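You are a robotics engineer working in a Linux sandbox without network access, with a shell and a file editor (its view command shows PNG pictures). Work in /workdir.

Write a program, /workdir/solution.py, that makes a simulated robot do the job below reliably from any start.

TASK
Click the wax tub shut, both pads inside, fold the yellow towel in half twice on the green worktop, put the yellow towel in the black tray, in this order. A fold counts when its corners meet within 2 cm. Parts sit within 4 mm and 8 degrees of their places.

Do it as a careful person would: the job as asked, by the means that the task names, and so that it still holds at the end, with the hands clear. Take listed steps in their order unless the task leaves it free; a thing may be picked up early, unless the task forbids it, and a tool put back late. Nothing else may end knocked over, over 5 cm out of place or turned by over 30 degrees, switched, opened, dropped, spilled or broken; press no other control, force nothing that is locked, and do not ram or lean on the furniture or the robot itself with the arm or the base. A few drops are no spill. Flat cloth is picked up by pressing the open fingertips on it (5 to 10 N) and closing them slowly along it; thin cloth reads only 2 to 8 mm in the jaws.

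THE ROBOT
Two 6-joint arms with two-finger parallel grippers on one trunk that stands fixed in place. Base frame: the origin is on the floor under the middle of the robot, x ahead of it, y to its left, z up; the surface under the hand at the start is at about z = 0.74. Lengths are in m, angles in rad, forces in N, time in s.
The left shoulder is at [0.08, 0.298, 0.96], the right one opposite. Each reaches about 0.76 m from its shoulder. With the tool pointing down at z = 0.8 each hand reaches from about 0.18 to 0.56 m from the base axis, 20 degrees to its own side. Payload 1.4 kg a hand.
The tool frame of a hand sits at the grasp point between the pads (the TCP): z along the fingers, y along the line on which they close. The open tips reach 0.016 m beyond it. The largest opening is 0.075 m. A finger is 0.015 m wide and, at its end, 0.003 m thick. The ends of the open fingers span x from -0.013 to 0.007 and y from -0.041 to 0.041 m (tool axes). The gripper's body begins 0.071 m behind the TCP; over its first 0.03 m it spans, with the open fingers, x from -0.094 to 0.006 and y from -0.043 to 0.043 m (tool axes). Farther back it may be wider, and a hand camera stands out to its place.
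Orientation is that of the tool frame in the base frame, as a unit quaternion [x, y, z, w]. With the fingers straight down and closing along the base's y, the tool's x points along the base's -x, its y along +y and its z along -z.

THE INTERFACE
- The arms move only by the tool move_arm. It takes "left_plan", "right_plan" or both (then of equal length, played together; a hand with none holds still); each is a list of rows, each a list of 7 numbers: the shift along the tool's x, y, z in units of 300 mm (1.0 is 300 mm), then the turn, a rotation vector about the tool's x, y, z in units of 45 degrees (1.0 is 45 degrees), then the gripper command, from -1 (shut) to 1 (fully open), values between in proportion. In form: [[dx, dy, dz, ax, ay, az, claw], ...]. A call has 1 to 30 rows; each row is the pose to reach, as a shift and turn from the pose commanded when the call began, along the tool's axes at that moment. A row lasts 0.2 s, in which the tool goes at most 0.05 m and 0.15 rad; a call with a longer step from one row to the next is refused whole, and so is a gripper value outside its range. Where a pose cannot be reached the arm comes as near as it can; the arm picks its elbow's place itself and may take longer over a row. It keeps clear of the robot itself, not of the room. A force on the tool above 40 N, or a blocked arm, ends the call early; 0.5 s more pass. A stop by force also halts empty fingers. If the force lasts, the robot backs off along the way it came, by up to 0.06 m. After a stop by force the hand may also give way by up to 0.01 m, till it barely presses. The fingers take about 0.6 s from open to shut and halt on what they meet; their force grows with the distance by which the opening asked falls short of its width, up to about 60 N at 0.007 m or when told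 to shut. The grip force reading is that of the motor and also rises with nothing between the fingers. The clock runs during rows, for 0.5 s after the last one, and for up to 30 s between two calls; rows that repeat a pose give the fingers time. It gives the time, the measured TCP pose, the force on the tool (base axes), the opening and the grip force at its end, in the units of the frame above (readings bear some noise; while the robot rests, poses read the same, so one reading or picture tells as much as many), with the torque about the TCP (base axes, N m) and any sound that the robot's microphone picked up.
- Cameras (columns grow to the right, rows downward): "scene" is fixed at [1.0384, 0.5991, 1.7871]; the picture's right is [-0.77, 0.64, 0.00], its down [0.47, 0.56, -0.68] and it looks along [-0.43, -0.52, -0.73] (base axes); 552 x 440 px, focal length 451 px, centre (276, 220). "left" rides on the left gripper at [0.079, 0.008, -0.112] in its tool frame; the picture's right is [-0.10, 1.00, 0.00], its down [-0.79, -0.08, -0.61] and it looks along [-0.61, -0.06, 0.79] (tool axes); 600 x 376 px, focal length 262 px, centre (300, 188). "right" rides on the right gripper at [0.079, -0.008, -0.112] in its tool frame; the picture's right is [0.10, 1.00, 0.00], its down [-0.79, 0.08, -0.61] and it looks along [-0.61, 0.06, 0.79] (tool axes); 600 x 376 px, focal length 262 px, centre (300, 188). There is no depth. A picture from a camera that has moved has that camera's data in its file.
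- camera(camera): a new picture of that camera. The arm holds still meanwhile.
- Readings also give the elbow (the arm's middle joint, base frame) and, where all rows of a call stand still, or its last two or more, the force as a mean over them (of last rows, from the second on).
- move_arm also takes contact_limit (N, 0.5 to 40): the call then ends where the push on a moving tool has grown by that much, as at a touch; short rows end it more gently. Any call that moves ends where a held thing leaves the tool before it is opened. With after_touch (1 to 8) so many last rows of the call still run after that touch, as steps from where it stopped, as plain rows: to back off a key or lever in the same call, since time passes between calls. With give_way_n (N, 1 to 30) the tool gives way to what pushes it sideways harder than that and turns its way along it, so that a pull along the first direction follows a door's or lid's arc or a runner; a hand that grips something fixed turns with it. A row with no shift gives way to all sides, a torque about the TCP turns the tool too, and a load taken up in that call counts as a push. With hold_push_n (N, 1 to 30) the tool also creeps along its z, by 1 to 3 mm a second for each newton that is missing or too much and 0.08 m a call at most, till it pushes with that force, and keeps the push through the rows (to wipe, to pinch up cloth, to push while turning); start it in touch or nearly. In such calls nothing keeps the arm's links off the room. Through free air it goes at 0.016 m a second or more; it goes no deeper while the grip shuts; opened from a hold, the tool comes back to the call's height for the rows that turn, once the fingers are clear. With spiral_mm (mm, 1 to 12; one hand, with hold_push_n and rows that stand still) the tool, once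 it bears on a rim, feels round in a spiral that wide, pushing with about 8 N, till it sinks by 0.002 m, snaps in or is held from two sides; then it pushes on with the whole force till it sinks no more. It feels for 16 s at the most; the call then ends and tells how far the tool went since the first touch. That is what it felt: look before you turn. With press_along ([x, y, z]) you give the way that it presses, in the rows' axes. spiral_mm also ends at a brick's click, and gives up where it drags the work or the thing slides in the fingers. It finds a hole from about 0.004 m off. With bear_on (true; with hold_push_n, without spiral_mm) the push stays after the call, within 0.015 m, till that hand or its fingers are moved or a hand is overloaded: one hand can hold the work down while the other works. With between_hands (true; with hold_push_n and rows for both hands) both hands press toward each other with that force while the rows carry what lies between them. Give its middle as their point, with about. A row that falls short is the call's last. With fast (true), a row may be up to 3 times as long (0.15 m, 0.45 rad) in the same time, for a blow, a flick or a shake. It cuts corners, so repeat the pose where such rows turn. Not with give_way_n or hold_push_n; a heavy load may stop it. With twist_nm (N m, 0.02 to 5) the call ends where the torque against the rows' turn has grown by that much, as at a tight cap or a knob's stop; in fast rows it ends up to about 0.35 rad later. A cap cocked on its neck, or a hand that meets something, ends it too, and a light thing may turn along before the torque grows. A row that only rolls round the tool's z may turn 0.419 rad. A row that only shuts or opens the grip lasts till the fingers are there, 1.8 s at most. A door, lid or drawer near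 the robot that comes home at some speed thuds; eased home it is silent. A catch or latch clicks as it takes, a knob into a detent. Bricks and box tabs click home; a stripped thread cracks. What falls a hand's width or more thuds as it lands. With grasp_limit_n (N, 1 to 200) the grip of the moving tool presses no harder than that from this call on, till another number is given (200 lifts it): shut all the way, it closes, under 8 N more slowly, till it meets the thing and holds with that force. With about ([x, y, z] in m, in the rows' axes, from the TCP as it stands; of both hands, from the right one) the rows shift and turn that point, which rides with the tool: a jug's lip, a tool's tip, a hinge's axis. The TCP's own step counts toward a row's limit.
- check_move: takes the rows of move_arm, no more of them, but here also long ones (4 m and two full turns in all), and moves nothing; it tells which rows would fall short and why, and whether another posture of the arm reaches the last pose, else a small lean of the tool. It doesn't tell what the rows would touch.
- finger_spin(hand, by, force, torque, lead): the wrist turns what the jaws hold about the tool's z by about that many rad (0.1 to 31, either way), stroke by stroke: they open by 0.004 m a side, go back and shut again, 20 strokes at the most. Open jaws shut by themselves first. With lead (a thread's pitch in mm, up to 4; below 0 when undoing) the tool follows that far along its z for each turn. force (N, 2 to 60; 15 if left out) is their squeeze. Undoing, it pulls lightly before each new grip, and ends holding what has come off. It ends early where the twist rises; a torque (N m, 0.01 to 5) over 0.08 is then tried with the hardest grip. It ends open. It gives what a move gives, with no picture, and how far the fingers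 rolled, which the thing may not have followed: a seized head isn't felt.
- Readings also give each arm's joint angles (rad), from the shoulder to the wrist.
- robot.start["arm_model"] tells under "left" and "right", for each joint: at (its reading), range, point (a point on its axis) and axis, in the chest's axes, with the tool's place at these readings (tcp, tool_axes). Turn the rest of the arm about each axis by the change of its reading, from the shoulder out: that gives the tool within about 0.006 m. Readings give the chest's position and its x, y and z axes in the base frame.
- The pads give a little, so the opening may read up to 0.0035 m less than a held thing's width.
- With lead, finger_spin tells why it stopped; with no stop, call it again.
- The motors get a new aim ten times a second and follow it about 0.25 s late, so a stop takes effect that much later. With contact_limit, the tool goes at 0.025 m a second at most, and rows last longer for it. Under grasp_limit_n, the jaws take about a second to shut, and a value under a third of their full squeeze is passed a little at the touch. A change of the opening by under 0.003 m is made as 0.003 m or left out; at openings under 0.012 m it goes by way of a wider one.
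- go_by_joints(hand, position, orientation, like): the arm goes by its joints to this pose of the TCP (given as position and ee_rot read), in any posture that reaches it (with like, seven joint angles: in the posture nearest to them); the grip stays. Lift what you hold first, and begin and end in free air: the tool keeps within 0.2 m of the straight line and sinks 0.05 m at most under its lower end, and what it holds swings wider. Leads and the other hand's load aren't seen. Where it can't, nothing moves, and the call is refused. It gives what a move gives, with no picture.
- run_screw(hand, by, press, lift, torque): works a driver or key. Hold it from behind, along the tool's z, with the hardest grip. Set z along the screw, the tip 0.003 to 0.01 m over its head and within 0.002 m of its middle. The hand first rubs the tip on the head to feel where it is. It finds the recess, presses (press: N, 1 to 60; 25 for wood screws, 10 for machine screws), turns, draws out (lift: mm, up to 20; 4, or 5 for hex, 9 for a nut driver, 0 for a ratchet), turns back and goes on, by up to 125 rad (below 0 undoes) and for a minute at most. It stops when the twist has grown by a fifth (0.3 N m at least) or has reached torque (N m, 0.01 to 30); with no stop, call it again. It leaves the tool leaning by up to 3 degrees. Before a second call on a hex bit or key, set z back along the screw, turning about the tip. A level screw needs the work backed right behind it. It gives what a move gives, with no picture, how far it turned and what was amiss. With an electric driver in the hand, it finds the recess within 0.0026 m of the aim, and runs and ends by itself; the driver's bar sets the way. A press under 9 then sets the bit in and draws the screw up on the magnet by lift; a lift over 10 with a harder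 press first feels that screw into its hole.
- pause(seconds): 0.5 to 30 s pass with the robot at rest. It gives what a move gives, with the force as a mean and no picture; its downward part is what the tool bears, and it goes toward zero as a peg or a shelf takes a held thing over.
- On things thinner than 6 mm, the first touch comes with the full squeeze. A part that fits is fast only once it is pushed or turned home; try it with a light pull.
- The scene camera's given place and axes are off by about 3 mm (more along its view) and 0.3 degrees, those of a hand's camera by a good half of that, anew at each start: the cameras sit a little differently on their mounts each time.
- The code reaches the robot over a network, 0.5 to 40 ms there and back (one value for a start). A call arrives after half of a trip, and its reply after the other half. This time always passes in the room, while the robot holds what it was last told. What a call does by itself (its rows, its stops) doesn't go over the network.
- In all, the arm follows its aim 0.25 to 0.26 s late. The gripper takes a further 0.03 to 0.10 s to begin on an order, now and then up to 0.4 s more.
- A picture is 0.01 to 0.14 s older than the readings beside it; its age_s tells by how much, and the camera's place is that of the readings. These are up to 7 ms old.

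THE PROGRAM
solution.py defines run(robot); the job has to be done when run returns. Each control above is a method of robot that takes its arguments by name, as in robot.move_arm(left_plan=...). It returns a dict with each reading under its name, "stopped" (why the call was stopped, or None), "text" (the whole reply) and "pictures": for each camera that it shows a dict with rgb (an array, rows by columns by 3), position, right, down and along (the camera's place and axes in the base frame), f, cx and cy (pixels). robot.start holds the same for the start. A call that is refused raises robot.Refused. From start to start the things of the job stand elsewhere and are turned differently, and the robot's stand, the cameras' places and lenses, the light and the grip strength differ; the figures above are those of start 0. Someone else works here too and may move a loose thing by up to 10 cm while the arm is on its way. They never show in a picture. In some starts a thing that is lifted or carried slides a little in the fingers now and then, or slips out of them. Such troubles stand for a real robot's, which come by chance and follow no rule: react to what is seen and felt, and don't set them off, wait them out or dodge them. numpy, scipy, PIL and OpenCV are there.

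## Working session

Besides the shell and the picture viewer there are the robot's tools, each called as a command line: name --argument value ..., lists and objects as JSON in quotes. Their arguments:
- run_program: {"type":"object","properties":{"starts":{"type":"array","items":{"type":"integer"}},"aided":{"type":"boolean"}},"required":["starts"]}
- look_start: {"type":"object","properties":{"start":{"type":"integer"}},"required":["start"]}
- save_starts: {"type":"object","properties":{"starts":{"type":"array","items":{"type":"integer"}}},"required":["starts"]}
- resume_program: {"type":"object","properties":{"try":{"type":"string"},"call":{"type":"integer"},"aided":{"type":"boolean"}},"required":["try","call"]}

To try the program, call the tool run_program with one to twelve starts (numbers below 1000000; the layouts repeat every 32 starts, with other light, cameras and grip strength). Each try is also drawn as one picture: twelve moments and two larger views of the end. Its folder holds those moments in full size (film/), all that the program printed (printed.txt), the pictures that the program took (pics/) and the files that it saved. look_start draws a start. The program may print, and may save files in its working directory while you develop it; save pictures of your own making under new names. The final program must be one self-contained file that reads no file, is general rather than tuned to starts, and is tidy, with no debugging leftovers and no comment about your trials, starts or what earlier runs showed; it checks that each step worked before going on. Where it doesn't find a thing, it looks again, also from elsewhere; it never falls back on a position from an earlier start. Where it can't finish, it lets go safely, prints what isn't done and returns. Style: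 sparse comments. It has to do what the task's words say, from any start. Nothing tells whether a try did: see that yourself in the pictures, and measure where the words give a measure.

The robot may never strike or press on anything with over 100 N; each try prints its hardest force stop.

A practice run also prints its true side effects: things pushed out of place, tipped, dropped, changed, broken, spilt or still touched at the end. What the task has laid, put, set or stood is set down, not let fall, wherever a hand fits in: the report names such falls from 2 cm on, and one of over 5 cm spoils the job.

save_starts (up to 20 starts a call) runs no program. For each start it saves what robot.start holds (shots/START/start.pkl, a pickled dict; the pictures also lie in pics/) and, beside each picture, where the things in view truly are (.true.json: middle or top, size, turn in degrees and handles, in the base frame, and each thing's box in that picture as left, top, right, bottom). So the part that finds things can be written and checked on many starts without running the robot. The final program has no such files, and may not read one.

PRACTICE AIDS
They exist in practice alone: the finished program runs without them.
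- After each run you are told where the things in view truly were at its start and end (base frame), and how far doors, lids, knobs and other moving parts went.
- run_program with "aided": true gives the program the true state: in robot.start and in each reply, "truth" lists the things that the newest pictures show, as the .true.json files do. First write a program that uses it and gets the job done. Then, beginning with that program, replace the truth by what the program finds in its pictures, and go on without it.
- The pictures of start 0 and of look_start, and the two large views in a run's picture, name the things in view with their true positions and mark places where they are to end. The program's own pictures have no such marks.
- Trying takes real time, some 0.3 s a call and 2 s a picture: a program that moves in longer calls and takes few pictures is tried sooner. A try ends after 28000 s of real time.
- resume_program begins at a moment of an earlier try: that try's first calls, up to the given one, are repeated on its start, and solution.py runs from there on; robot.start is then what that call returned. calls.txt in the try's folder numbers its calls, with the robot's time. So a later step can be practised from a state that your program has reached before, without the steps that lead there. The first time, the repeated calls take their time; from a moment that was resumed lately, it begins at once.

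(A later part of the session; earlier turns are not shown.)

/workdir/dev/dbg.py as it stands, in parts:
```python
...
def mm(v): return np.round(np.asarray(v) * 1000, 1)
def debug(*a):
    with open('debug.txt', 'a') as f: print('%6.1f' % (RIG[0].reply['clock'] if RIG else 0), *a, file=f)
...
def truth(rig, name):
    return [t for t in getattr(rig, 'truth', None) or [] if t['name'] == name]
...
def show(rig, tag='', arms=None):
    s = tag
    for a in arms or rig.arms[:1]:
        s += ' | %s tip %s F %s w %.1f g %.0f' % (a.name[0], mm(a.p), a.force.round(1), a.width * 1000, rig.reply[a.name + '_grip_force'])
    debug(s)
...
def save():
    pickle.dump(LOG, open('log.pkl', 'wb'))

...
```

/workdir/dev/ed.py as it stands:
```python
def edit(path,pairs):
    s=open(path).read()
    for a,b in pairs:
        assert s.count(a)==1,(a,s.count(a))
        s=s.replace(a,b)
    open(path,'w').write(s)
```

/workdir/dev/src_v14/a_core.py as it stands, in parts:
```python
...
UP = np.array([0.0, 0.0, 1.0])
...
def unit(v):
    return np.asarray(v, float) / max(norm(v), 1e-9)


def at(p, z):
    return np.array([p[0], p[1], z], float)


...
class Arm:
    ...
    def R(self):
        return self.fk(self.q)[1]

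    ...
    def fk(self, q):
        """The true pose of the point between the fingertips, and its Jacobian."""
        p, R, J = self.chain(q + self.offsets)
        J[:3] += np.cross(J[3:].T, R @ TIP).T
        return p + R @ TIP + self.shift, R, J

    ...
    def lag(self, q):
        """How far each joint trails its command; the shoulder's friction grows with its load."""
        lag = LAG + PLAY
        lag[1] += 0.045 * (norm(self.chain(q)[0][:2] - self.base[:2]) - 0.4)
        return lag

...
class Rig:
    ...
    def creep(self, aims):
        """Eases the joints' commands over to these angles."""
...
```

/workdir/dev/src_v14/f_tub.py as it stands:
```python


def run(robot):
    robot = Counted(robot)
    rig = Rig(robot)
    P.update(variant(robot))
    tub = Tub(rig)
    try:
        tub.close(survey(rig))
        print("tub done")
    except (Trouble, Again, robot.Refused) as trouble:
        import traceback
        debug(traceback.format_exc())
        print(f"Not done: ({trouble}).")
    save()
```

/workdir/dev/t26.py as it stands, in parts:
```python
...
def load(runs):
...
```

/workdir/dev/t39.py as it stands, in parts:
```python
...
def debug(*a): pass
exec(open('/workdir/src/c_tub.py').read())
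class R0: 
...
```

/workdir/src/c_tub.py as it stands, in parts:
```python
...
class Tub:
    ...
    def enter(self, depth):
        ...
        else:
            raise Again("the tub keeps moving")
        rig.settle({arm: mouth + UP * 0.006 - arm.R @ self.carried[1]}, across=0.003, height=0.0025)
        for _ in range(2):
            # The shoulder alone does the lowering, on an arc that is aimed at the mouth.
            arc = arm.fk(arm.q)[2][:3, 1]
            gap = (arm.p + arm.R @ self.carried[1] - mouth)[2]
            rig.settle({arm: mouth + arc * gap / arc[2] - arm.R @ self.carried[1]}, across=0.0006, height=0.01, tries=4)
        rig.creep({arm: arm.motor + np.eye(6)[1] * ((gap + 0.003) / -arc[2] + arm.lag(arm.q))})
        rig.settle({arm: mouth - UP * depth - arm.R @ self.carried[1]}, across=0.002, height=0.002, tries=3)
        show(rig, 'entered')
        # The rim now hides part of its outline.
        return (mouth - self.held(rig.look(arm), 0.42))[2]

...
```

View /workdir/runs/171_start1167/film.png

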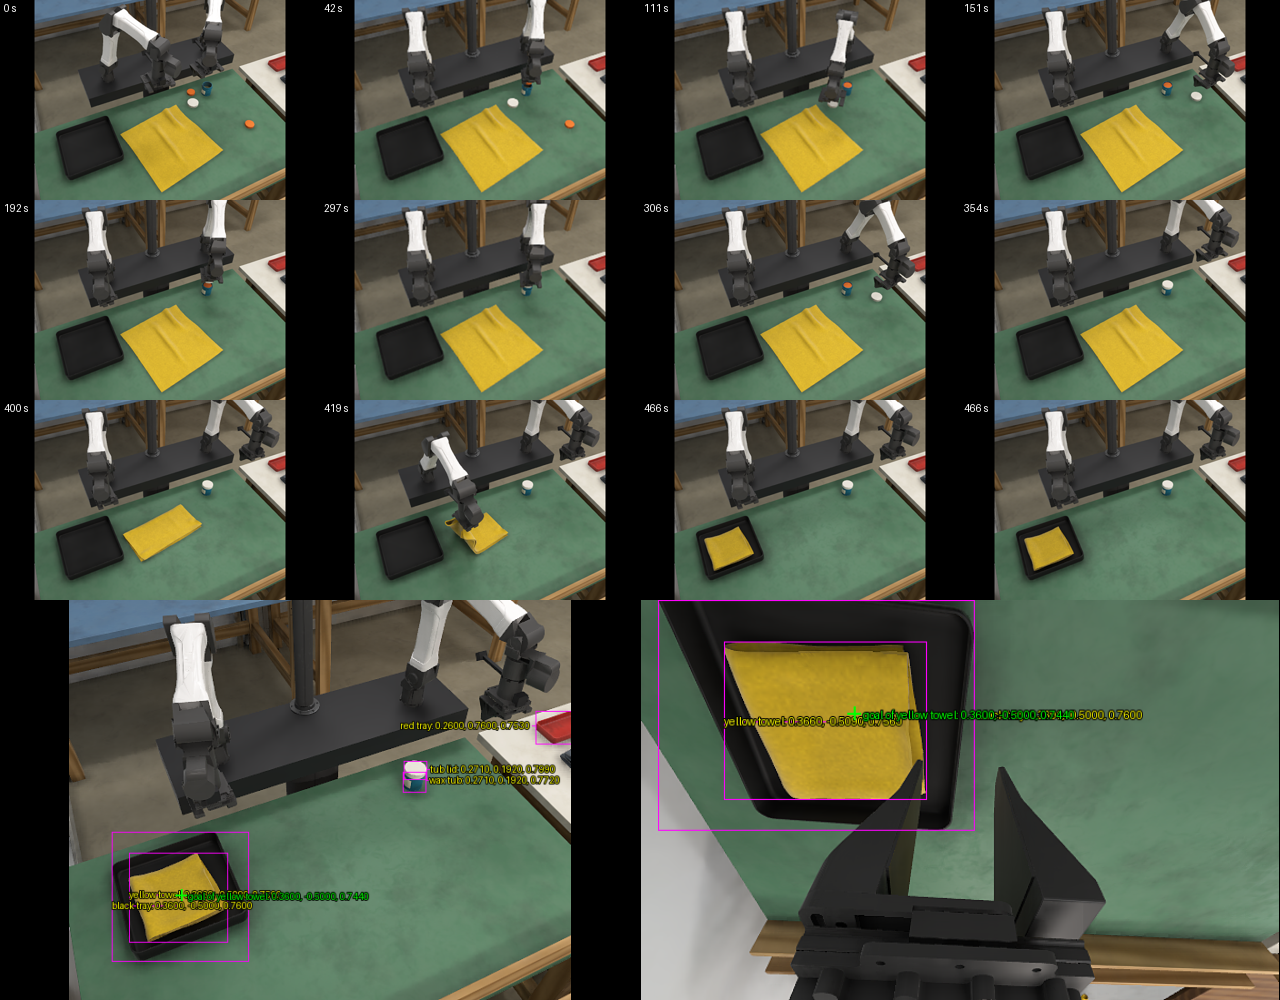

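```bash
cd /workdir && python3 - <<'E'
from PIL import Image, ImageDraw
d='runs/171_start1167/pics/'
names=['181_left','184_left','196_left','237_left','240_left','254_left','417_left','420_left','429_left']
W=Image.new('RGB',(3*420,3*330))
for i,n in enumerate(names):
    im=Image.open(d+n+'.png').crop((160,110,440,330)).resize((420,330),Image.LANCZOS); ImageDraw.Draw(im).text((4,4),n,fill='red'); W.paste(im,(i%3*420,i//3*330))
W.save('/tmp/m.png')
E
sed -n 160,190p runs/171_start1167/calls.txt | tr '\n' ';'; python3 - <<'E'
import json
print(json.load(open('/workdir/runs/171_start1167/pics/196_left.json')))
E
cat > /workdir/solution.py <<'E'
def run(robot):
    print([l for l in robot.start['text'].split('\n') if not l.startswith(('right', 'chest'))], robot.start.get('heard'))
    for r in (robot.camera(camera='left'), robot.camera(camera='scene')):
        for t in r.get('truth') or []:
            if t['name'] in ('wax tub', 'tub lid', 'wax pad'): print(t['name'], t['centre'], t['tilt'], t['foot_top_z'])
E
```

```text
160 125.8 s camera;161 127.5 s move_arm;162 128.7 s pause;163 128.7 s camera;164 130.5 s move_arm;165 131.6 s move_arm;166 132.5 s move_arm;167 133.4 s move_arm;168 135.2 s move_arm;169 136.7 s move_arm;170 138.2 s move_arm;171 140.1 s move_arm;172 141.3 s pause;173 141.3 s camera;174 141.4 s camera;175 143.2 s move_arm;176 143.2 s camera;177 143.2 s camera;178 145.8 s move_arm;179 147.5 s move_arm;180 148.4 s move_arm;181 150.6 s move_arm;182 150.6 s camera;183 150.7 s check_move;184 152.6 s move_arm;185 153.8 s pause;186 153.8 s camera;187 154.0 s check_move;188 154.0 s check_move;189 154.0 s check_move;190 154.1 s check_move;{'position': [0.2113, 0.2331, 0.934], 'right': [0.5787, 0.8155, -0.0067], 'down': [0.6653, -0.4672, 0.5824], 'along': [0.4718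, -0.3415, -0.8129], 'f': 262.0, 'cx': 300.0, 'cy': 188.0, 'age_s': 0.079}
```

View /tmp/m.png

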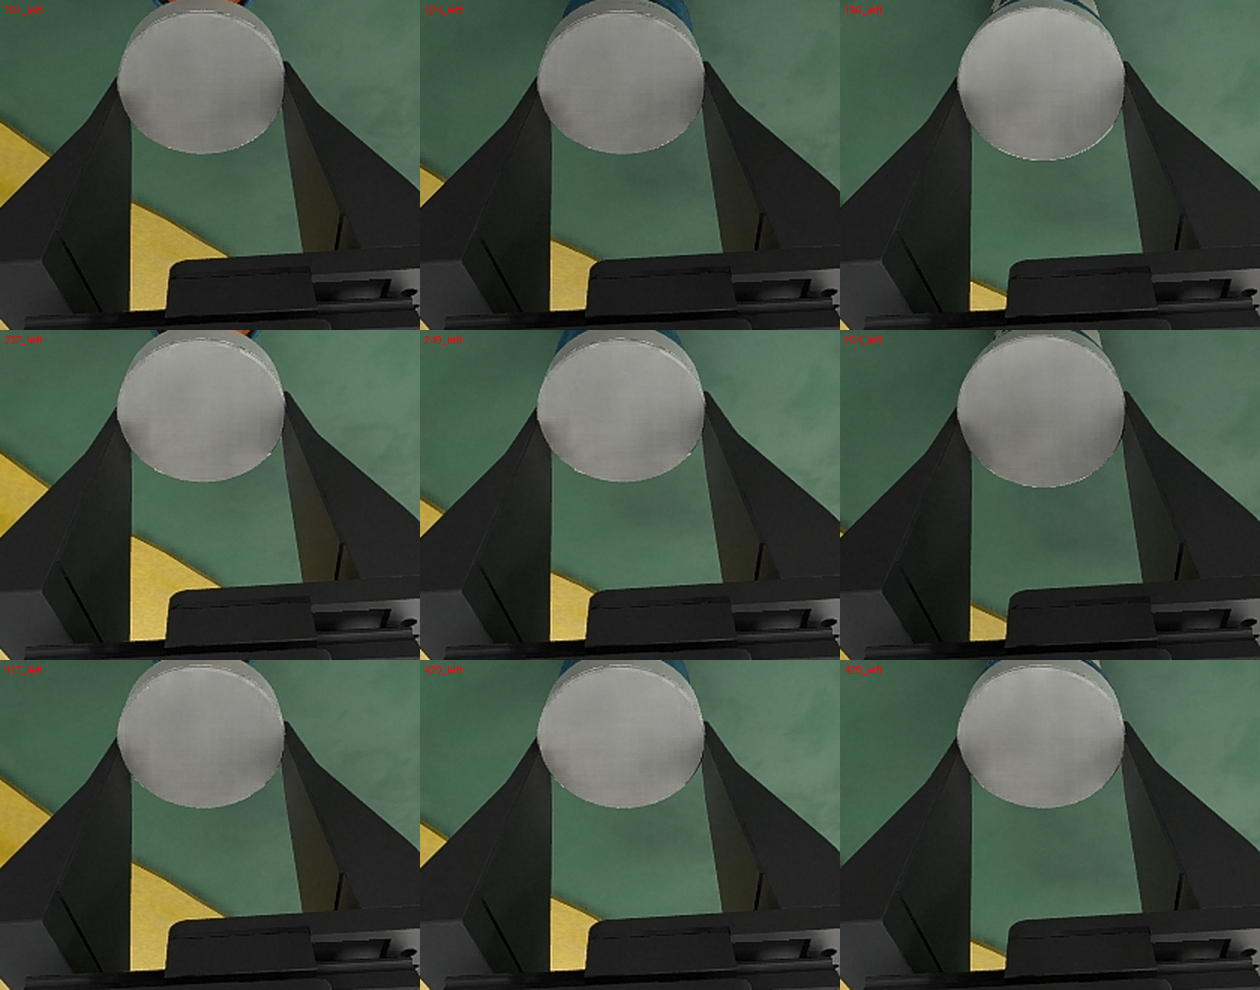

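resume_program --try "171_start1167" --call 167 --aided true

```text
start 1167: the program ran to its end; ended at 133 s after 2 calls; force stops 0; side effects: wax lid is still touched; picture: runs/172_start1167/film.png
truly, at the start (base frame, m): wax tub middle [0.274, 0.189, 0.772], turned -72.0 degrees; wax pad middle [0.563, 0.268, 0.748], turned 122.0 degrees; wax pad middle [0.241, 0.109, 0.748], turned -9.0 degrees; tub lid middle [0.316, 0.079, 0.747], turned -176.0 degrees; yellow towel middle [0.492, -0.143, 0.744], its own corners [[0.287, -0.008, 0.744], [0.347, -0.346, 0.743], [0.699, -0.286, 0.745], [0.634, 0.064, 0.744]], 98% lying open; green worktop top [0.502, -0.15, 0.74], turned -90.0 degrees; black tray top [0.36, -0.5, 0.744], turned -90.0 degrees; black tray middle [0.36, -0.5, 0.76], turned -90.0 degrees
truly, at the end (base frame, m): wax tub middle [0.273, 0.191, 0.772], turned -71.0 degrees; wax pad middle [0.274, 0.192, 0.793], turned -161.0 degrees; tub lid middle [0.275, 0.19, 0.819], turned -162.0 degrees; yellow towel middle [0.492, -0.143, 0.744], its own corners [[0.287, -0.008, 0.744], [0.347, -0.346, 0.743], [0.699, -0.286, 0.745], [0.634, 0.064, 0.744]], 98% lying open; green worktop top [0.502, -0.15, 0.74], turned -90.0 degrees; black tray top [0.36, -0.5, 0.744], turned -90.0 degrees; black tray middle [0.36, -0.5, 0.76], turned -90.0 degrees
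['clock: 133.4', 'left_position: [0.277, 0.187, 0.8307]', 'left_ee_rot: [0.256, 0.967, -0.003, 0.007]', 'left_contact_force: [-1.0, 0.6, -0.8]', 'left_ft_torque: [-0.05, -0.01, -0.01]', 'left_grip_width: 0.0583', 'left_grip_force: 43.1', 'left_joint angles: [0.485, 0.223, 0.0, 2.203, 0.698, 1.569, -0.035]', 'left_elbow: [0.13, 0.2629, 1.217]', "left joints allow a turn about the tool's z of: [2.094, -2.094]"] None
wax tub [0.273, 0.191, 0.772] 0 [0.74, 0.804]
wax pad [0.274, 0.192, 0.793] 0 [0.785, 0.801]
wax pad [0.273, 0.192, 0.777] 0 [0.769, 0.785]
tub lid [0.275, 0.19, 0.819] 1 [0.811, 0.827]
wax tub [0.273, 0.191, 0.772] 0 [0.74, 0.804]
wax pad [0.274, 0.192, 0.793] 0 [0.785, 0.801]
wax pad [0.273, 0.192, 0.777] 0 [0.769, 0.785]
tub lid [0.275, 0.19, 0.819] 1 [0.811, 0.827]
```

resume_program --try "171_start1167" --call 172 --aided true

```text
start 1167: the program ran to its end; ended at 141 s after 2 calls; force stops 0; side effects: wax lid is still touched; picture: runs/173_start1167/film.png
truly, at the start (base frame, m): wax tub middle [0.274, 0.189, 0.772], turned -72.0 degrees; wax pad middle [0.563, 0.268, 0.748], turned 122.0 degrees; wax pad middle [0.241, 0.109, 0.748], turned -9.0 degrees; tub lid middle [0.316, 0.079, 0.747], turned -176.0 degrees; yellow towel middle [0.492, -0.143, 0.744], its own corners [[0.287, -0.008, 0.744], [0.347, -0.346, 0.743], [0.699, -0.286, 0.745], [0.634, 0.064, 0.744]], 98% lying open; green worktop top [0.502, -0.15, 0.74], turned -90.0 degrees; black tray top [0.36, -0.5, 0.744], turned -90.0 degrees; black tray middle [0.36, -0.5, 0.76], turned -90.0 degrees
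truly, at the end (base frame, m): wax tub middle [0.273, 0.191, 0.772], turned -71.0 degrees; tub lid middle [0.271, 0.192, 0.809], turned -162.0 degrees; yellow towel middle [0.492, -0.143, 0.744], its own corners [[0.287, -0.008, 0.744], [0.347, -0.346, 0.743], [0.699, -0.286, 0.745], [0.634, 0.064, 0.744]], 98% lying open; green worktop top [0.502, -0.15, 0.74], turned -90.0 degrees; black tray top [0.36, -0.5, 0.744], turned -90.0 degrees; black tray middle [0.36, -0.5, 0.76], turned -90.0 degrees
['clock: 141.3', 'left_position: [0.2733, 0.1888, 0.8194]', 'left_ee_rot: [0.257, 0.966, 0.003, -0.019]', 'left_contact_force: [-3.7, 1.7, 11.0]', 'left_mean force: [-2.81, 0.99, 12.13]', 'left_ft_torque: [-0.07, -0.11, -0.04]', 'left_grip_width: 0.0583', 'left_grip_force: 43.1', 'left_joint angles: [0.485, 0.286, 0.0, 2.187, 0.707, 1.569, -0.035]', 'left_elbow: [0.1442, 0.2559, 1.2131]'] None
wax tub [0.273, 0.191, 0.772] 0 [0.74, 0.804]
tub lid [0.271, 0.192, 0.809] 6 [0.797, 0.82]
wax tub [0.273, 0.191, 0.772] 0 [0.74, 0.804]
tub lid [0.271, 0.192, 0.809] 6 [0.797, 0.82]
```

```bash
cd /workdir && cp dev/final_v14.py solution.py && cat > dev/t63.py <<'E'
import glob,re,sys,json,numpy as np
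for d in sorted(sum([glob.glob('/workdir/runs/%s_*'%a) for a in sys.argv[1].split(',')],[])):
    N=[f.split('/')[-1][:-4].split('_') for f in sorted(glob.glob(d+'/pics/*.png'))]
    s=''.join(k[0] for _,k in N)[10:]
    s=s[:s.index('ssslr')] if 'ssslr' in s else s
    n=len(re.findall('lsss',s))
    if n or s.count('s')>1: print(d[14:],'wedge checks',n,s)
E
python3 dev/t63.py 168,169,170,171; for f in $(grep -l "doesn't snap on" runs/1[2-6]*/debug.txt | tail -22); do echo $f; grep -B8 "doesn't snap on" $f | grep -E "align2|held" | tail -2 | cut -c1-130; done
```

```text
168_start1122 wedge checks 1 lrlllllllllllllssllllllllllllllllsssslllllllll
168_start1123 wedge checks 0 lrlllllllllllllssllllllllllllllllllll
168_start1124 wedge checks 0 lrlllllllllllllsslllllllllllllllll
168_start1125 wedge checks 0 lrlllllllllllllllllllllsslllllllll
168_start1126 wedge checks 0 lrlllllllllllllssllllllllllllllllllll
168_start1127 wedge checks 0 lrlllllsslllllllllllslllllllllllllllll
168_start1129 wedge checks 0 lrlllllllllllllsslllllllllllllllll
168_start1130 wedge checks 0 lrlllllllllllllllllllllsslllllllll
169_start1134 wedge checks 1 lrlllllllllllllllllllsllllllllsssslllllllll
169_start1136 wedge checks 0 lrlllllllllllllsslllllllllllllllll
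169_start1139 wedge checks 1 lrlllllssllllllllllllllsllllllllllllllllsssslllllllll
169_start1141 wedge checks 0 lrlslllllllllllllsslllllllllllllllll
169_start1142 wedge checks 1 lrllllllllllllllllllllllllsssslllllllll
170_start1147 wedge checks 1 lrlllllsslllllslllllllllllllllllllsssslllslllllllll
170_start1151 wedge checks 0 lrlllllllllllllsslllllllllllllllll
170_start1154 wedge checks 0 lrlllllllllllllsslllllllllllllllll
170_start1155 wedge checks 1 lrlllllllllllllsslllllllllllllllllllsssslllllllll
171_start1156 wedge checks 0 lrlllllllllllllsslllllllllllllllll
171_start1157 wedge checks 0 lrlllllllllllllllllllllsslllllllll
171_start1158 wedge checks 0 lrlllllllllllllsslllllllllllllllll
171_start1159 wedge checks 0 lrlllllsslllllllllllllllllllllllll
171_start1161 wedge checks 0 lrlllllllllllllsslllllllllllllllll
171_start1162 wedge checks 0 lrlllllllllllllllllllllsslllllllll
171_start1167 wedge checks 4 lrlllllllllllllllllllllllllsssslllllslllsssslllllslllssssllllllllsssslllllsllll
runs/136_start1046/debug.txt
 164.8 align2 [306.5 514.6 740.8] 0.4 TRUE [308. 513. 740.] tilt 0
 176.7 held lid [307.3 516.2 803.8] 0.85 [-0.  -0.3  7.5] TRUE [307. 514. 803.] tilt 2
runs/148_start307/debug.txt
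 208.6 align2 [484.9 404.3 736.2] 0.4 TRUE [488. 405. 740.] tilt 0
 223.3 held lid [485.7 405.4 799.4] 0.88 [ 0.6 -1.8  4.8] TRUE [487. 407. 803.] tilt 1
```

```bash
cd /workdir && python3 - <<'E'
exec(open('/workdir/dev/ed.py').read())
edit('/workdir/src/c_tub.py', [("""        rig.creep({arm: arm.motor + np.eye(6)[1] * ((gap + 0.003) / -arc[2] + arm.lag(arm.q))})
""", """        debug('GAP before', gap_note(self, mouth))
        rig.creep({arm: arm.motor + np.eye(6)[1] * ((gap + 0.003) / -arc[2] + arm.lag(arm.q))})
        debug('GAP after', gap_note(self, mouth))
"""), ("""        show(rig, 'entered')
""", """        show(rig, 'entered')
        debug('GAP end', gap_note(self, mouth))
""")])
E
cat >> dev/dbg.py <<'E'
def gap_note(tub, mouth):
    rig, arm = tub.rig, tub.arm
    kind = tub.carried[0]
    if kind != 'lid': return kind
    rig.truth = rig.robot.camera(camera='left').get('truth')
    T, L = truth(rig, 'wax tub'), truth(rig, 'tub lid')
    if not (T and L): return 'lid unseen'
    fx = unit(at(-arm.R[:, 0], 0)); M = np.array([fx, np.cross(UP, fx), UP])
    true = np.array(L[0]['centre']) - T[0]['centre'] - UP * (0.032 + 0.0075)
    arc = arm.fk(arm.q)[2][:3, 1]
    return 'lid est %s true %s tilt %s/%s arc %s hand tilt %.2f F %s' % (mm(M @ (arm.p + arm.R @ tub.carried[1] - mouth + UP * 0.001)), mm(M @ true), L[0]['tilt'], T[0]['tilt'], (M @ arc / -arc[2]).round(2)[:2], tub.tilt, (M @ arm.force).round())
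E
echo "{'all': dict()}" > dev/variants.txt; ./mk.sh src/c_tub.py src/d_towel.py src/e_survey.py src/f_tub.py
```

```text
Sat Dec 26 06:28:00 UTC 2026
```

run_program --starts '[1122,1134,1139,1142,1147,1155,1167]' --aided true

```text
start 1122: the program ran to its end; ended at 160 s after 146 calls; force stops 0; side effects: none; picture: runs/174_start1122/film.png
truly, at the start (base frame, m): wax tub middle [0.426, 0.425, 0.772], turned 135.0 degrees; wax pad middle [0.539, 0.415, 0.748], turned 43.0 degrees; wax pad middle [0.638, 0.208, 0.748], turned -52.0 degrees; tub lid middle [0.418, 0.275, 0.747], turned 55.0 degrees; yellow towel middle [0.516, -0.048, 0.744], its own corners [[0.322, 0.102, 0.744], [0.357, -0.24, 0.743], [0.712, -0.206, 0.745], [0.673, 0.147, 0.744]], 98% lying open; green worktop top [0.602, -0.05, 0.74], turned -90.0 degrees; black tray top [0.46, -0.4, 0.744], turned -90.0 degrees
truly, at the end (base frame, m): wax tub middle [0.425, 0.428, 0.772], turned 134.0 degrees; tub lid middle [0.425, 0.428, 0.799], turned 78.0 degrees; yellow towel middle [0.516, -0.048, 0.744], its own corners [[0.322, 0.102, 0.744], [0.357, -0.24, 0.743], [0.712, -0.206, 0.745], [0.673, 0.147, 0.744]], 98% lying open; green worktop top [0.602, -0.05, 0.74], turned -90.0 degrees; black tray top [0.46, -0.4, 0.744], turned -90.0 degrees; black tray middle [0.46, -0.4, 0.76], turned -90.0 degrees
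tub done

start 1134: the program ran to its end; ended at 151 s after 150 calls; force stops 0; side effects: none; picture: runs/174_start1134/film.png
truly, at the start (base frame, m): wax tub middle [0.494, 0.206, 0.772], turned 133.0 degrees; wax pad middle [0.29, 0.193, 0.748], turned 155.0 degrees; wax pad middle [0.461, 0.355, 0.748], turned -132.0 degrees; tub lid middle [0.321, 0.313, 0.747], turned 43.0 degrees; yellow towel middle [0.458, -0.081, 0.744], its own corners [[0.256, 0.057, 0.744], [0.31, -0.281, 0.743], [0.663, -0.228, 0.745], [0.604, 0.123, 0.744]], 98% lying open; green worktop top [0.552, -0.1, 0.74], turned -90.0 degrees; black tray top [0.41, -0.45, 0.744], turned -90.0 degrees; red tray middle [0.31, 0.81, 0.753], turned -90.0 degrees
truly, at the end (base frame, m): wax tub middle [0.491, 0.206, 0.772], turned 133.0 degrees; tub lid middle [0.491, 0.206, 0.799], turned 108.0 degrees; yellow towel middle [0.458, -0.081, 0.744], its own corners [[0.256, 0.057, 0.744], [0.31, -0.281, 0.743], [0.663, -0.228, 0.745], [0.604, 0.123, 0.744]], 98% lying open; green worktop top [0.552, -0.1, 0.74], turned -90.0 degrees; black tray top [0.41, -0.45, 0.744], turned -90.0 degrees; black tray middle [0.41, -0.45, 0.76], turned -90.0 degrees
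tub done

start 1139: the program ran to its end; ended at 226 s after 207 calls; force stops 0; side effects: none; picture: runs/174_start1139/film.png
truly, at the start (base frame, m): wax tub middle [0.488, 0.405, 0.772], turned 141.0 degrees; wax pad middle [0.659, 0.24, 0.748], turned 0.0 degrees; wax pad middle [0.575, 0.167, 0.748], turned 83.0 degrees; tub lid middle [0.394, 0.114, 0.747], turned 21.0 degrees; yellow towel middle [0.594, -0.083, 0.744], its own corners [[0.394, 0.059, 0.744], [0.442, -0.28, 0.743], [0.796, -0.234, 0.745], [0.744, 0.118, 0.744]], 98% lying open; green worktop top [0.652, -0.1, 0.74], turned -90.0 degrees; black tray top [0.51, -0.45, 0.744], turned -90.0 degrees
truly, at the end (base frame, m): wax tub middle [0.489, 0.406, 0.772], turned 141.0 degrees; tub lid middle [0.489, 0.406, 0.799], turned 5.0 degrees; yellow towel middle [0.594, -0.083, 0.744], its own corners [[0.394, 0.059, 0.744], [0.442, -0.28, 0.743], [0.796, -0.234, 0.745], [0.744, 0.118, 0.744]], 98% lying open; green worktop top [0.652, -0.1, 0.74], turned -90.0 degrees; black tray top [0.51, -0.45, 0.744], turned -90.0 degrees; black tray middle [0.51, -0.45, 0.76], turned -90.0 degrees
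tub done

start 1142: the program ran to its end; ended at 310 s after 341 calls; force stops 0; side effects: none; picture: runs/174_start1142/film.png
truly, at the start (base frame, m): wax tub middle [0.308, 0.513, 0.772], turned -179.0 degrees; wax pad middle [0.348, 0.246, 0.748], turned 36.0 degrees; wax pad middle [0.491, 0.424, 0.748], turned 131.0 degrees; tub lid middle [0.335, 0.374, 0.747], turned -47.0 degrees; yellow towel middle [0.431, 0.003, 0.744], its own corners [[0.233, 0.148, 0.744], [0.276, -0.192, 0.743], [0.631, -0.151, 0.745], [0.584, 0.202, 0.744]], 98% lying open; green worktop top [0.502, 0.0, 0.74], turned -90.0 degrees; black tray top [0.36, -0.35, 0.744], turned -90.0 degrees
truly, at the end (base frame, m): wax tub middle [0.312, 0.519, 0.772], turned -179.0 degrees; tub lid middle [0.312, 0.519, 0.799], turned -15.0 degrees; yellow towel middle [0.431, 0.003, 0.744], its own corners [[0.233, 0.148, 0.744], [0.276, -0.192, 0.743], [0.631, -0.151, 0.745], [0.584, 0.202, 0.744]], 98% lying open; green worktop top [0.502, 0.0, 0.74], turned -90.0 degrees; black tray top [0.36, -0.35, 0.744], turned -90.0 degrees; black tray middle [0.36, -0.35, 0.76], turned -90.0 degrees; red tray middle [0.26, 0.91, 0.753], turned -90.0 degrees
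tub done

start 1147: the program ran to its end; ended at 228 s after 220 calls; force stops 0; side effects: none; picture: runs/174_start1147/film.png
truly, at the start (base frame, m): wax tub middle [0.435, 0.223, 0.772], turned -26.0 degrees; wax pad middle [0.321, 0.062, 0.748], turned -19.0 degrees; wax pad middle [0.578, 0.117, 0.748], turned -74.0 degrees; tub lid middle [0.398, 0.321, 0.747], turned 70.0 degrees; yellow towel middle [0.509, -0.138, 0.744], its own corners [[0.297, -0.015, 0.744], [0.376, -0.349, 0.743], [0.724, -0.269, 0.745], [0.639, 0.076, 0.744]], 98% lying open; green worktop top [0.552, -0.15, 0.74], turned -90.0 degrees; black tray top [0.41, -0.5, 0.744], turned -90.0 degrees; red tray middle [0.31, 0.76, 0.753], turned -90.0 degrees
truly, at the end (base frame, m): wax tub middle [0.434, 0.224, 0.772], turned -25.0 degrees; tub lid middle [0.434, 0.224, 0.799], turned -32.0 degrees; yellow towel middle [0.509, -0.138, 0.744], its own corners [[0.297, -0.015, 0.744], [0.376, -0.349, 0.743], [0.724, -0.269, 0.745], [0.639, 0.076, 0.744]], 98% lying open; green worktop top [0.552, -0.15, 0.74], turned -90.0 degrees; black tray top [0.41, -0.5, 0.744], turned -90.0 degrees; black tray middle [0.41, -0.5, 0.76], turned -90.0 degrees
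tub done

start 1155: the program ran to its end; ended at 177 s after 169 calls; force stops 0; side effects: none; picture: runs/174_start1155/film.png
truly, at the start (base frame, m): wax tub middle [0.405, 0.176, 0.772], turned 116.0 degrees; wax pad middle [0.29, 0.117, 0.748], turned -167.0 degrees; wax pad middle [0.628, 0.195, 0.748], turned -116.0 degrees; tub lid middle [0.517, 0.326, 0.747], turned -112.0 degrees; yellow towel middle [0.489, -0.134, 0.744], its own corners [[0.281, -0.003, 0.744], [0.348, -0.34, 0.743], [0.699, -0.273, 0.745], [0.627, 0.075, 0.744]], 98% lying open; green worktop top [0.602, -0.15, 0.74], turned -90.0 degrees; black tray top [0.46, -0.5, 0.744], turned -90.0 degrees
truly, at the end (base frame, m): wax tub middle [0.406, 0.176, 0.772], turned 116.0 degrees; tub lid middle [0.406, 0.176, 0.799], turned -95.0 degrees; yellow towel middle [0.489, -0.134, 0.744], its own corners [[0.281, -0.003, 0.744], [0.348, -0.34, 0.743], [0.699, -0.273, 0.745], [0.627, 0.075, 0.744]], 98% lying open; green worktop top [0.602, -0.15, 0.74], turned -90.0 degrees; black tray top [0.46, -0.5, 0.744], turned -90.0 degrees; black tray middle [0.46, -0.5, 0.76], turned -90.0 degrees
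tub done

start 1167: the program ran to its end; ended at 148 s after 183 calls; force stops 0; side effects: none; picture: runs/174_start1167/film.png
truly, at the start (base frame, m): wax tub middle [0.274, 0.189, 0.772], turned -72.0 degrees; wax pad middle [0.563, 0.268, 0.748], turned 122.0 degrees; wax pad middle [0.241, 0.109, 0.748], turned -9.0 degrees; tub lid middle [0.316, 0.079, 0.747], turned -176.0 degrees; yellow towel middle [0.492, -0.143, 0.744], its own corners [[0.287, -0.008, 0.744], [0.347, -0.346, 0.743], [0.699, -0.286, 0.745], [0.634, 0.064, 0.744]], 98% lying open; green worktop top [0.502, -0.15, 0.74], turned -90.0 degrees; black tray top [0.36, -0.5, 0.744], turned -90.0 degrees; black tray middle [0.36, -0.5, 0.76], turned -90.0 degrees
truly, at the end (base frame, m): wax tub middle [0.272, 0.19, 0.772], turned -72.0 degrees; tub lid middle [0.272, 0.19, 0.799], turned -162.0 degrees; yellow towel middle [0.492, -0.143, 0.744], its own corners [[0.287, -0.008, 0.744], [0.347, -0.346, 0.743], [0.699, -0.286, 0.745], [0.634, 0.064, 0.744]], 98% lying open; green worktop top [0.502, -0.15, 0.74], turned -90.0 degrees; black tray top [0.36, -0.5, 0.744], turned -90.0 degrees; black tray middle [0.36, -0.5, 0.76], turned -90.0 degrees
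tub done
```

```bash
cd /workdir && cp dev/final_v14.py solution.py; for d in runs/174_*; do echo $d; grep -E "GAP.* lid|AGAIN|press [0-9]|STOP" $d/debug.txt | sed 's/| l tip.*//; s/hand tilt/ht/; s/lid est/est/' | awk '{ if ($2=="press") printf "p%s ", $3; else print }' | cut -c1-150; echo; done
```

```text
runs/174_start1122
  71.7 AGAIN the pad has moved
 148.7 GAP before est [3.1 0.2 7. ] true [2.6 1.2 7.5] tilt 1/0 arc [-0.42 -0.  ] ht 0.00 F [-0. -0.  0.]
 150.1 GAP after est [ 0.5  0.2 -0.3] true [-0.6  1.3  0.5] tilt 0/0 arc [-0.44 -0.  ] ht 0.00 F [-0.  0.  1.]
 151.2 GAP end est [ 0.5  0.2 -8.1] true [ 0.3  0.9 -7.5] tilt 1/0 arc [-0.46 -0.  ] ht 0.00 F [-1. -1.  0.]
p8 p14 

runs/174_start1134
 139.8 GAP before est [ 0.  -0.9  5.1] true [-0.5 -1.3  6.5] tilt 1/0 arc [-0.1   0.34] ht 0.00 F [-1.  1. -1.]
 141.0 GAP after est [-0.7  1.4 -1.8] true [-1.3  0.5 -0.5] tilt 1/0 arc [-0.1   0.36] ht 0.00 F [-2.  2.  1.]
 142.2 GAP end est [ -0.8   1.8 -10.5] true [ 0.   0.  -9.5] tilt 2/0 arc [-0.11  0.38] ht 0.00 F [-1.  3.  1.]
p8 p14 

runs/174_start1139
  43.0 AGAIN the pad needs another grip
 162.7 GAP before est [1.  1.3 5.9] true [-2.1  0.7  6.5] tilt 0/0 arc [-0.21 -0.3 ] ht 0.00 F [-1. -3.  0.]
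 164.0 GAP after est [-0.7 -0.9 -0.9] true [-3.5 -0.7  0.5] tilt 1/0 arc [-0.22 -0.31] ht 0.00 F [-1. -2.  2.]
 168.1 GAP end est [ 0.3  0.8 -2.5] true [-2.8 -0.  -1.5] tilt 1/1 arc [-0.22 -0.32] ht 0.00 F [-3. -4.  8.]
 171.4 AGAIN the lid doesn't snap on
 213.1 GAP before est [1.2 1.4 7. ] true [-0.   1.4  7.5] tilt 0/0 arc [-0.21 -0.3 ] ht 0.00 F [ 0.  0. -0.]
 214.5 GAP after est [-0.5 -1.1 -0.6] true [-2.1 -0.7  0.5] tilt 1/0 arc [-0.22 -0.31] ht 0.00 F [-2. -3.  2.]
 218.6 GAP end est [  1.    1.  -13.1] true [  0.    0.  -11.5] tilt 1/1 arc [-0.23 -0.34] ht 0.00 F [-2. -3.  2.]

runs/174_start1142
 141.3 GAP before est [ 1.9 -0.   7.3] true [ 0.8 -0.7  9.5] tilt 1/0 arc [-0.46  0.01] ht 0.00 F [-1.  0.  1.]
 142.7 GAP after est [-2.3  0.  -1.5] true [-2.8 -0.2  0.5] tilt 1/0 arc [-0.49  0.01] ht 0.00 F [0. 0. 0.]
 147.4 GAP end est [-1.8  0.  -3.7] true [-2.8 -0.2 -0.5] tilt 2/0 arc [-0.5   0.01] ht 0.00 F [-5.  0. 10.]
 150.7 AGAIN the lid doesn't snap on
 196.7 GAP before est [2.  0.1 6.4] true [1.4 0.1 7.5] tilt 1/0 arc [-0.45  0.01] ht 0.00 F [ 1.  0. -0.]
 198.1 GAP after est [-1.4  0.1 -0.7] true [-2.2  0.6  1.5] tilt 2/0 arc [-0.48  0.01] ht 0.00 F [-2.  0.  3.]
 202.7 GAP end est [-0.7 -0.4 -3. ] true [-2.1 -0.9 -2.5] tilt 3/2 arc [-0.48  0.01] ht 0.00 F [-4.  0. 10.]
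 205.9 AGAIN the lid doesn't snap on
 246.1 GAP before est [ 3.1 -0.3  6.7] true [ 0.8 -0.7  8.5] tilt 1/0 arc [-0.46  0.01] ht 0.00 F [ 0. -1. -0.]
 247.6 GAP after est [-0.9 -0.2 -1.3] true [-2.8 -0.2  0.5] tilt 1/0 arc [-0.49  0.01] ht 0.00 F [-1. -0.  2.]
 251.9 GAP end est [-0.4 -0.2 -3.9] true [-2.8 -0.2 -1.5] tilt 3/1 arc [-0.5   0.01] ht 0.00 F [-4. -1. 10.]
 255.1 AGAIN the lid doesn't snap on
 293.5 GAP before est [ 2.1 -0.3  5.9] true [ 0.8 -0.7  7.5] tilt 0/0 arc [-0.47  0.01] ht 0.00 F [-2. -1.  0.]
 294.9 GAP after est [-1.2 -0.2 -0.9] true [-2.1 -0.8  0.5] tilt 1/0 arc [-0.49  0.01] ht 0.00 F [-2. -1.  3.]
 299.2 GAP end est [ 0.9 -0.  -2.7] true [-0.7 -0.8 -1.5] tilt 1/2 arc [-0.49  0.01] ht 0.00 F [-3.  1.  9.]

runs/174_start1147
  41.5 AGAIN the pad needs another grip
 161.7 GAP before est [ 3.1 -0.1  8. ] true [ 2.2 -0.6  8.5] tilt 1/0 arc [-0.39 -0.  ] ht 0.00 F [-0.  0.  0.]
 163.1 GAP after est [-0.4 -0.1  0.3] true [-2.  -0.4  0.5] tilt 1/0 arc [-0.42 -0.  ] ht 0.00 F [-1.  1.  1.]
 167.6 GAP end est [ 3.6 -0.  -1.4] true [-0.2  1.  -1.5] tilt 0/3 arc [-0.42 -0.  ] ht 0.00 F [-4.  0.  8.]
 170.7 AGAIN the lid doesn't snap on
 173.5 STOP stopped in row 8 (left hand): the held thing left the tool; the commanded pose is now the measured one
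 216.3 GAP before est [2.6 0.1 6.5] true [1.  0.2 7.5] tilt 0/0 arc [-0.4 -0. ] ht 0.00 F [ 2. -1.  0.]
 217.7 GAP after est [-0.5  0.1 -0.9] true [-1.  -0.2 -0.5] tilt 1/0 arc [-0.42 -0.  ] ht 0.00 F [-2. -0.  2.]
 218.9 GAP end est [-0.5  0.1 -8.9] true [ 0.   0.  -8.5] tilt 1/0 arc [-0.44 -0.  ] ht 0.00 F [-2. -0. -0.]
p8 p14 

runs/174_start1155
  75.8 AGAIN the pad needs another grip
 164.0 GAP before est [ 2.6 -0.6  6.8] true [0.9 0.3 6.5] tilt 1/0 arc [-0.45  0.  ] ht 0.00 F [ 2. -0. -0.]
 165.4 GAP after est [-1.1 -0.6 -1.1] true [-1.3  0.6 -0.5] tilt 2/0 arc [-0.48  0.  ] ht 0.00 F [-0.  0.  1.]
 168.0 GAP end est [  1.5   0.2 -10.4] true [ 0.9  0.3 -9.5] tilt 2/0 arc [-0.5  0. ] ht 0.00 F [-1. -1.  0.]
p8 p14 

runs/174_start1167
 136.4 GAP before est [4.1 0.2 6.8] true [2.2 0.  6.5] tilt 1/0 arc [-0.69  0.  ] ht 0.00 F [ 0. -1. -1.]
 137.9 GAP after est [-0.4  0.2 -0.9] true [ 0.   0.  -1.5] tilt 1/0 arc [-0.74  0.  ] ht 0.00 F [-1. -1.  1.]
 139.3 GAP end est [-0.   0.1 -8.7] true [ 0.9  0.5 -9.5] tilt 2/0 arc [-0.78  0.  ] ht 0.00 F [-1. -1.  1.]
p8 p14 
```

```bash
cd /workdir && cmp solution.py dev/final_v14.py && echo same && wc -l solution.py src/*.py && grep -n "def enter" -A 130 src/c_tub.py
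```

```text
same
  1461 solution.py
   346 src/a_core.py
   404 src/b_vision.py
   361 src/c_tub.py
   354 src/d_towel.py
    27 src/e_survey.py
    35 src/f_lid.py
    23 src/f_main.py
    33 src/f_near.py
    13 src/f_second.py
    10 src/f_stow.py
    34 src/f_stroke.py
    15 src/f_tub.py
    26 src/f_wedge.py
    21 src/f_wedge2.py
    19 src/g_final.py
  3182 total
265:    def enter(self, depth):
266-        """Lowers the carried thing onto the tub, to a depth below the rim. Returns how deep it has got."""
267-        rig, arm = self.rig, self.arm
268-        for _ in range(5):
269-            tub, R, view = self.hover("tub", at(self.nearest("tub", arm.p), self.level), [self.tilt])
270-            mouth, share = fit_round(view, "mouth", tub, height=0.002, reach=6)
271-            mouth = mouth if share > 0.4 else tub
272-            tub = fit_round(view, "tub", mouth, reach=4)[0]
273-            debug('align', mm(tub), mm(mouth), round(share, 2), true_foot(rig, 'tub', tub), 'tilt', self.tilt)
274-            mouth = mouth + UP * (RIM + 0.001)
275-            above = mouth + UP * 0.016 - R @ self.carried[1]
276-            rig.move({arm: [(above + UP * 0.008, R), (above, R)]}, step=0.012)
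277-            view = rig.look(arm)
278-            self.held(view)
279-            now, share = fit_round(view, "tub", tub, reach=6)
280-            debug('align2', mm(now), round(share, 2), true_foot(rig, 'tub', tub))
281-            if share > 0.2 and norm(now - tub) < (0.009 if share > 0.28 else 0.004):
282-                mouth += now - tub
283-                break
284-            if view.bare(silhouette(view, "tub", tub)) < 0.03:
285-                break
286-            self.look(arm)
287-        else:
288-            raise Again("the tub keeps moving")
289-        rig.settle({arm: mouth + UP * 0.006 - arm.R @ self.carried[1]}, across=0.003, height=0.0025)
290-        for _ in range(2):
291-            # The shoulder alone does the lowering, on an arc that is aimed at the mouth.
292-            arc = arm.fk(arm.q)[2][:3, 1]
293-            gap = (arm.p + arm.R @ self.carried[1] - mouth)[2]
294-            rig.settle({arm: mouth + arc * gap / arc[2] - arm.R @ self.carried[1]}, across=0.0006, height=0.01, tries=4)
295-        debug('GAP before', gap_note(self, mouth))
296-        rig.creep({arm: arm.motor + np.eye(6)[1] * ((gap + 0.003) / -arc[2] + arm.lag(arm.q))})
297-        debug('GAP after', gap_note(self, mouth))
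298-        rig.settle({arm: mouth - UP * depth - arm.R @ self.carried[1]}, across=0.002, height=0.002, tries=3)
299-        show(rig, 'entered')
300-        debug('GAP end', gap_note(self, mouth))
301-        # The rim now hides part of its outline.
302-        return (mouth - self.held(rig.look(arm), 0.42))[2]
303-
304-    def insert_pad(self):
305-        for _ in range(3):
306-            if self.enter(0.006) > 0.0015:
307-                return self.let_go(0.056)
308-        raise Again("the pad doesn't go in")
309-
310-    def press(self):
311-        """Presses harder and harder till the lid snaps."""
312-        rig, arm = self.rig, self.arm
313-        for force in (8, 14, 20, 26, 32):
314-            if not rig.snapped:
315-                rig.play({arm: [(rig.bearing_on(arm, -force * UP), 0.0)] * 2})
316-                show(rig, 'press %d' % force)
317-        rig.play({arm: [(arm.motor, 0.0)] * 2})
318-
319-    def wedged(self):
320-        """Lifts the lid off the tub. Returns whether the tub has come up with it, and then sets both back."""
321-        rig, arm = self.rig, self.arm
322-        p, R, before = arm.p, arm.R, rig.look()
323-        shape = silhouette(before, "tub", self.nearest("tub", p))
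324-        debug('before', true_foot(rig, 'tub', p), true_foot(rig, 'lid', p))
325-        rig.move({arm: [(p + UP * 0.035, R)]}, step=0.008)
326-        if rig.look().bare(shape) < before.bare(shape) + 0.12:
327-            return False
328-        rig.move({arm: [(p - UP * 0.004, R)]}, step=0.006)
329-        return True
330-
331-    def cap(self):
332-        """A lid that meets the rim turns askew in the jaws: it is pressed straight if partly in, else gripped anew."""
333-        if self.enter(0.01) > 0.004 or (not self.rig.snapped and self.wedged()):
334-            self.press()
335-        if not self.rig.snapped:
336-            raise Again("the lid doesn't snap on")
337-        self.let_go()
338-
339-    def close(self, views):
340-        for view in views:
341-            if view.arm is not self.rig.right:
342-                self.note(view, KINDS[::-1])
343-        why = ""
344-        for _ in range(14):
345-            try:
346-                parts = self.inspect()
347-                if parts == 3:
348-                    return
349-                self.rig.snapped = False
350-                if parts < 2:
351-                    self.fetch("pad")
352-                    self.insert_pad()
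353-                else:
354-                    self.fetch("lid")
355-                    self.cap()
356-            except Again as again:
357-                why = str(again)
358-                debug('AGAIN', why)
359-                self.set_down()
360-                self.look()
361-        raise Trouble(why)
```

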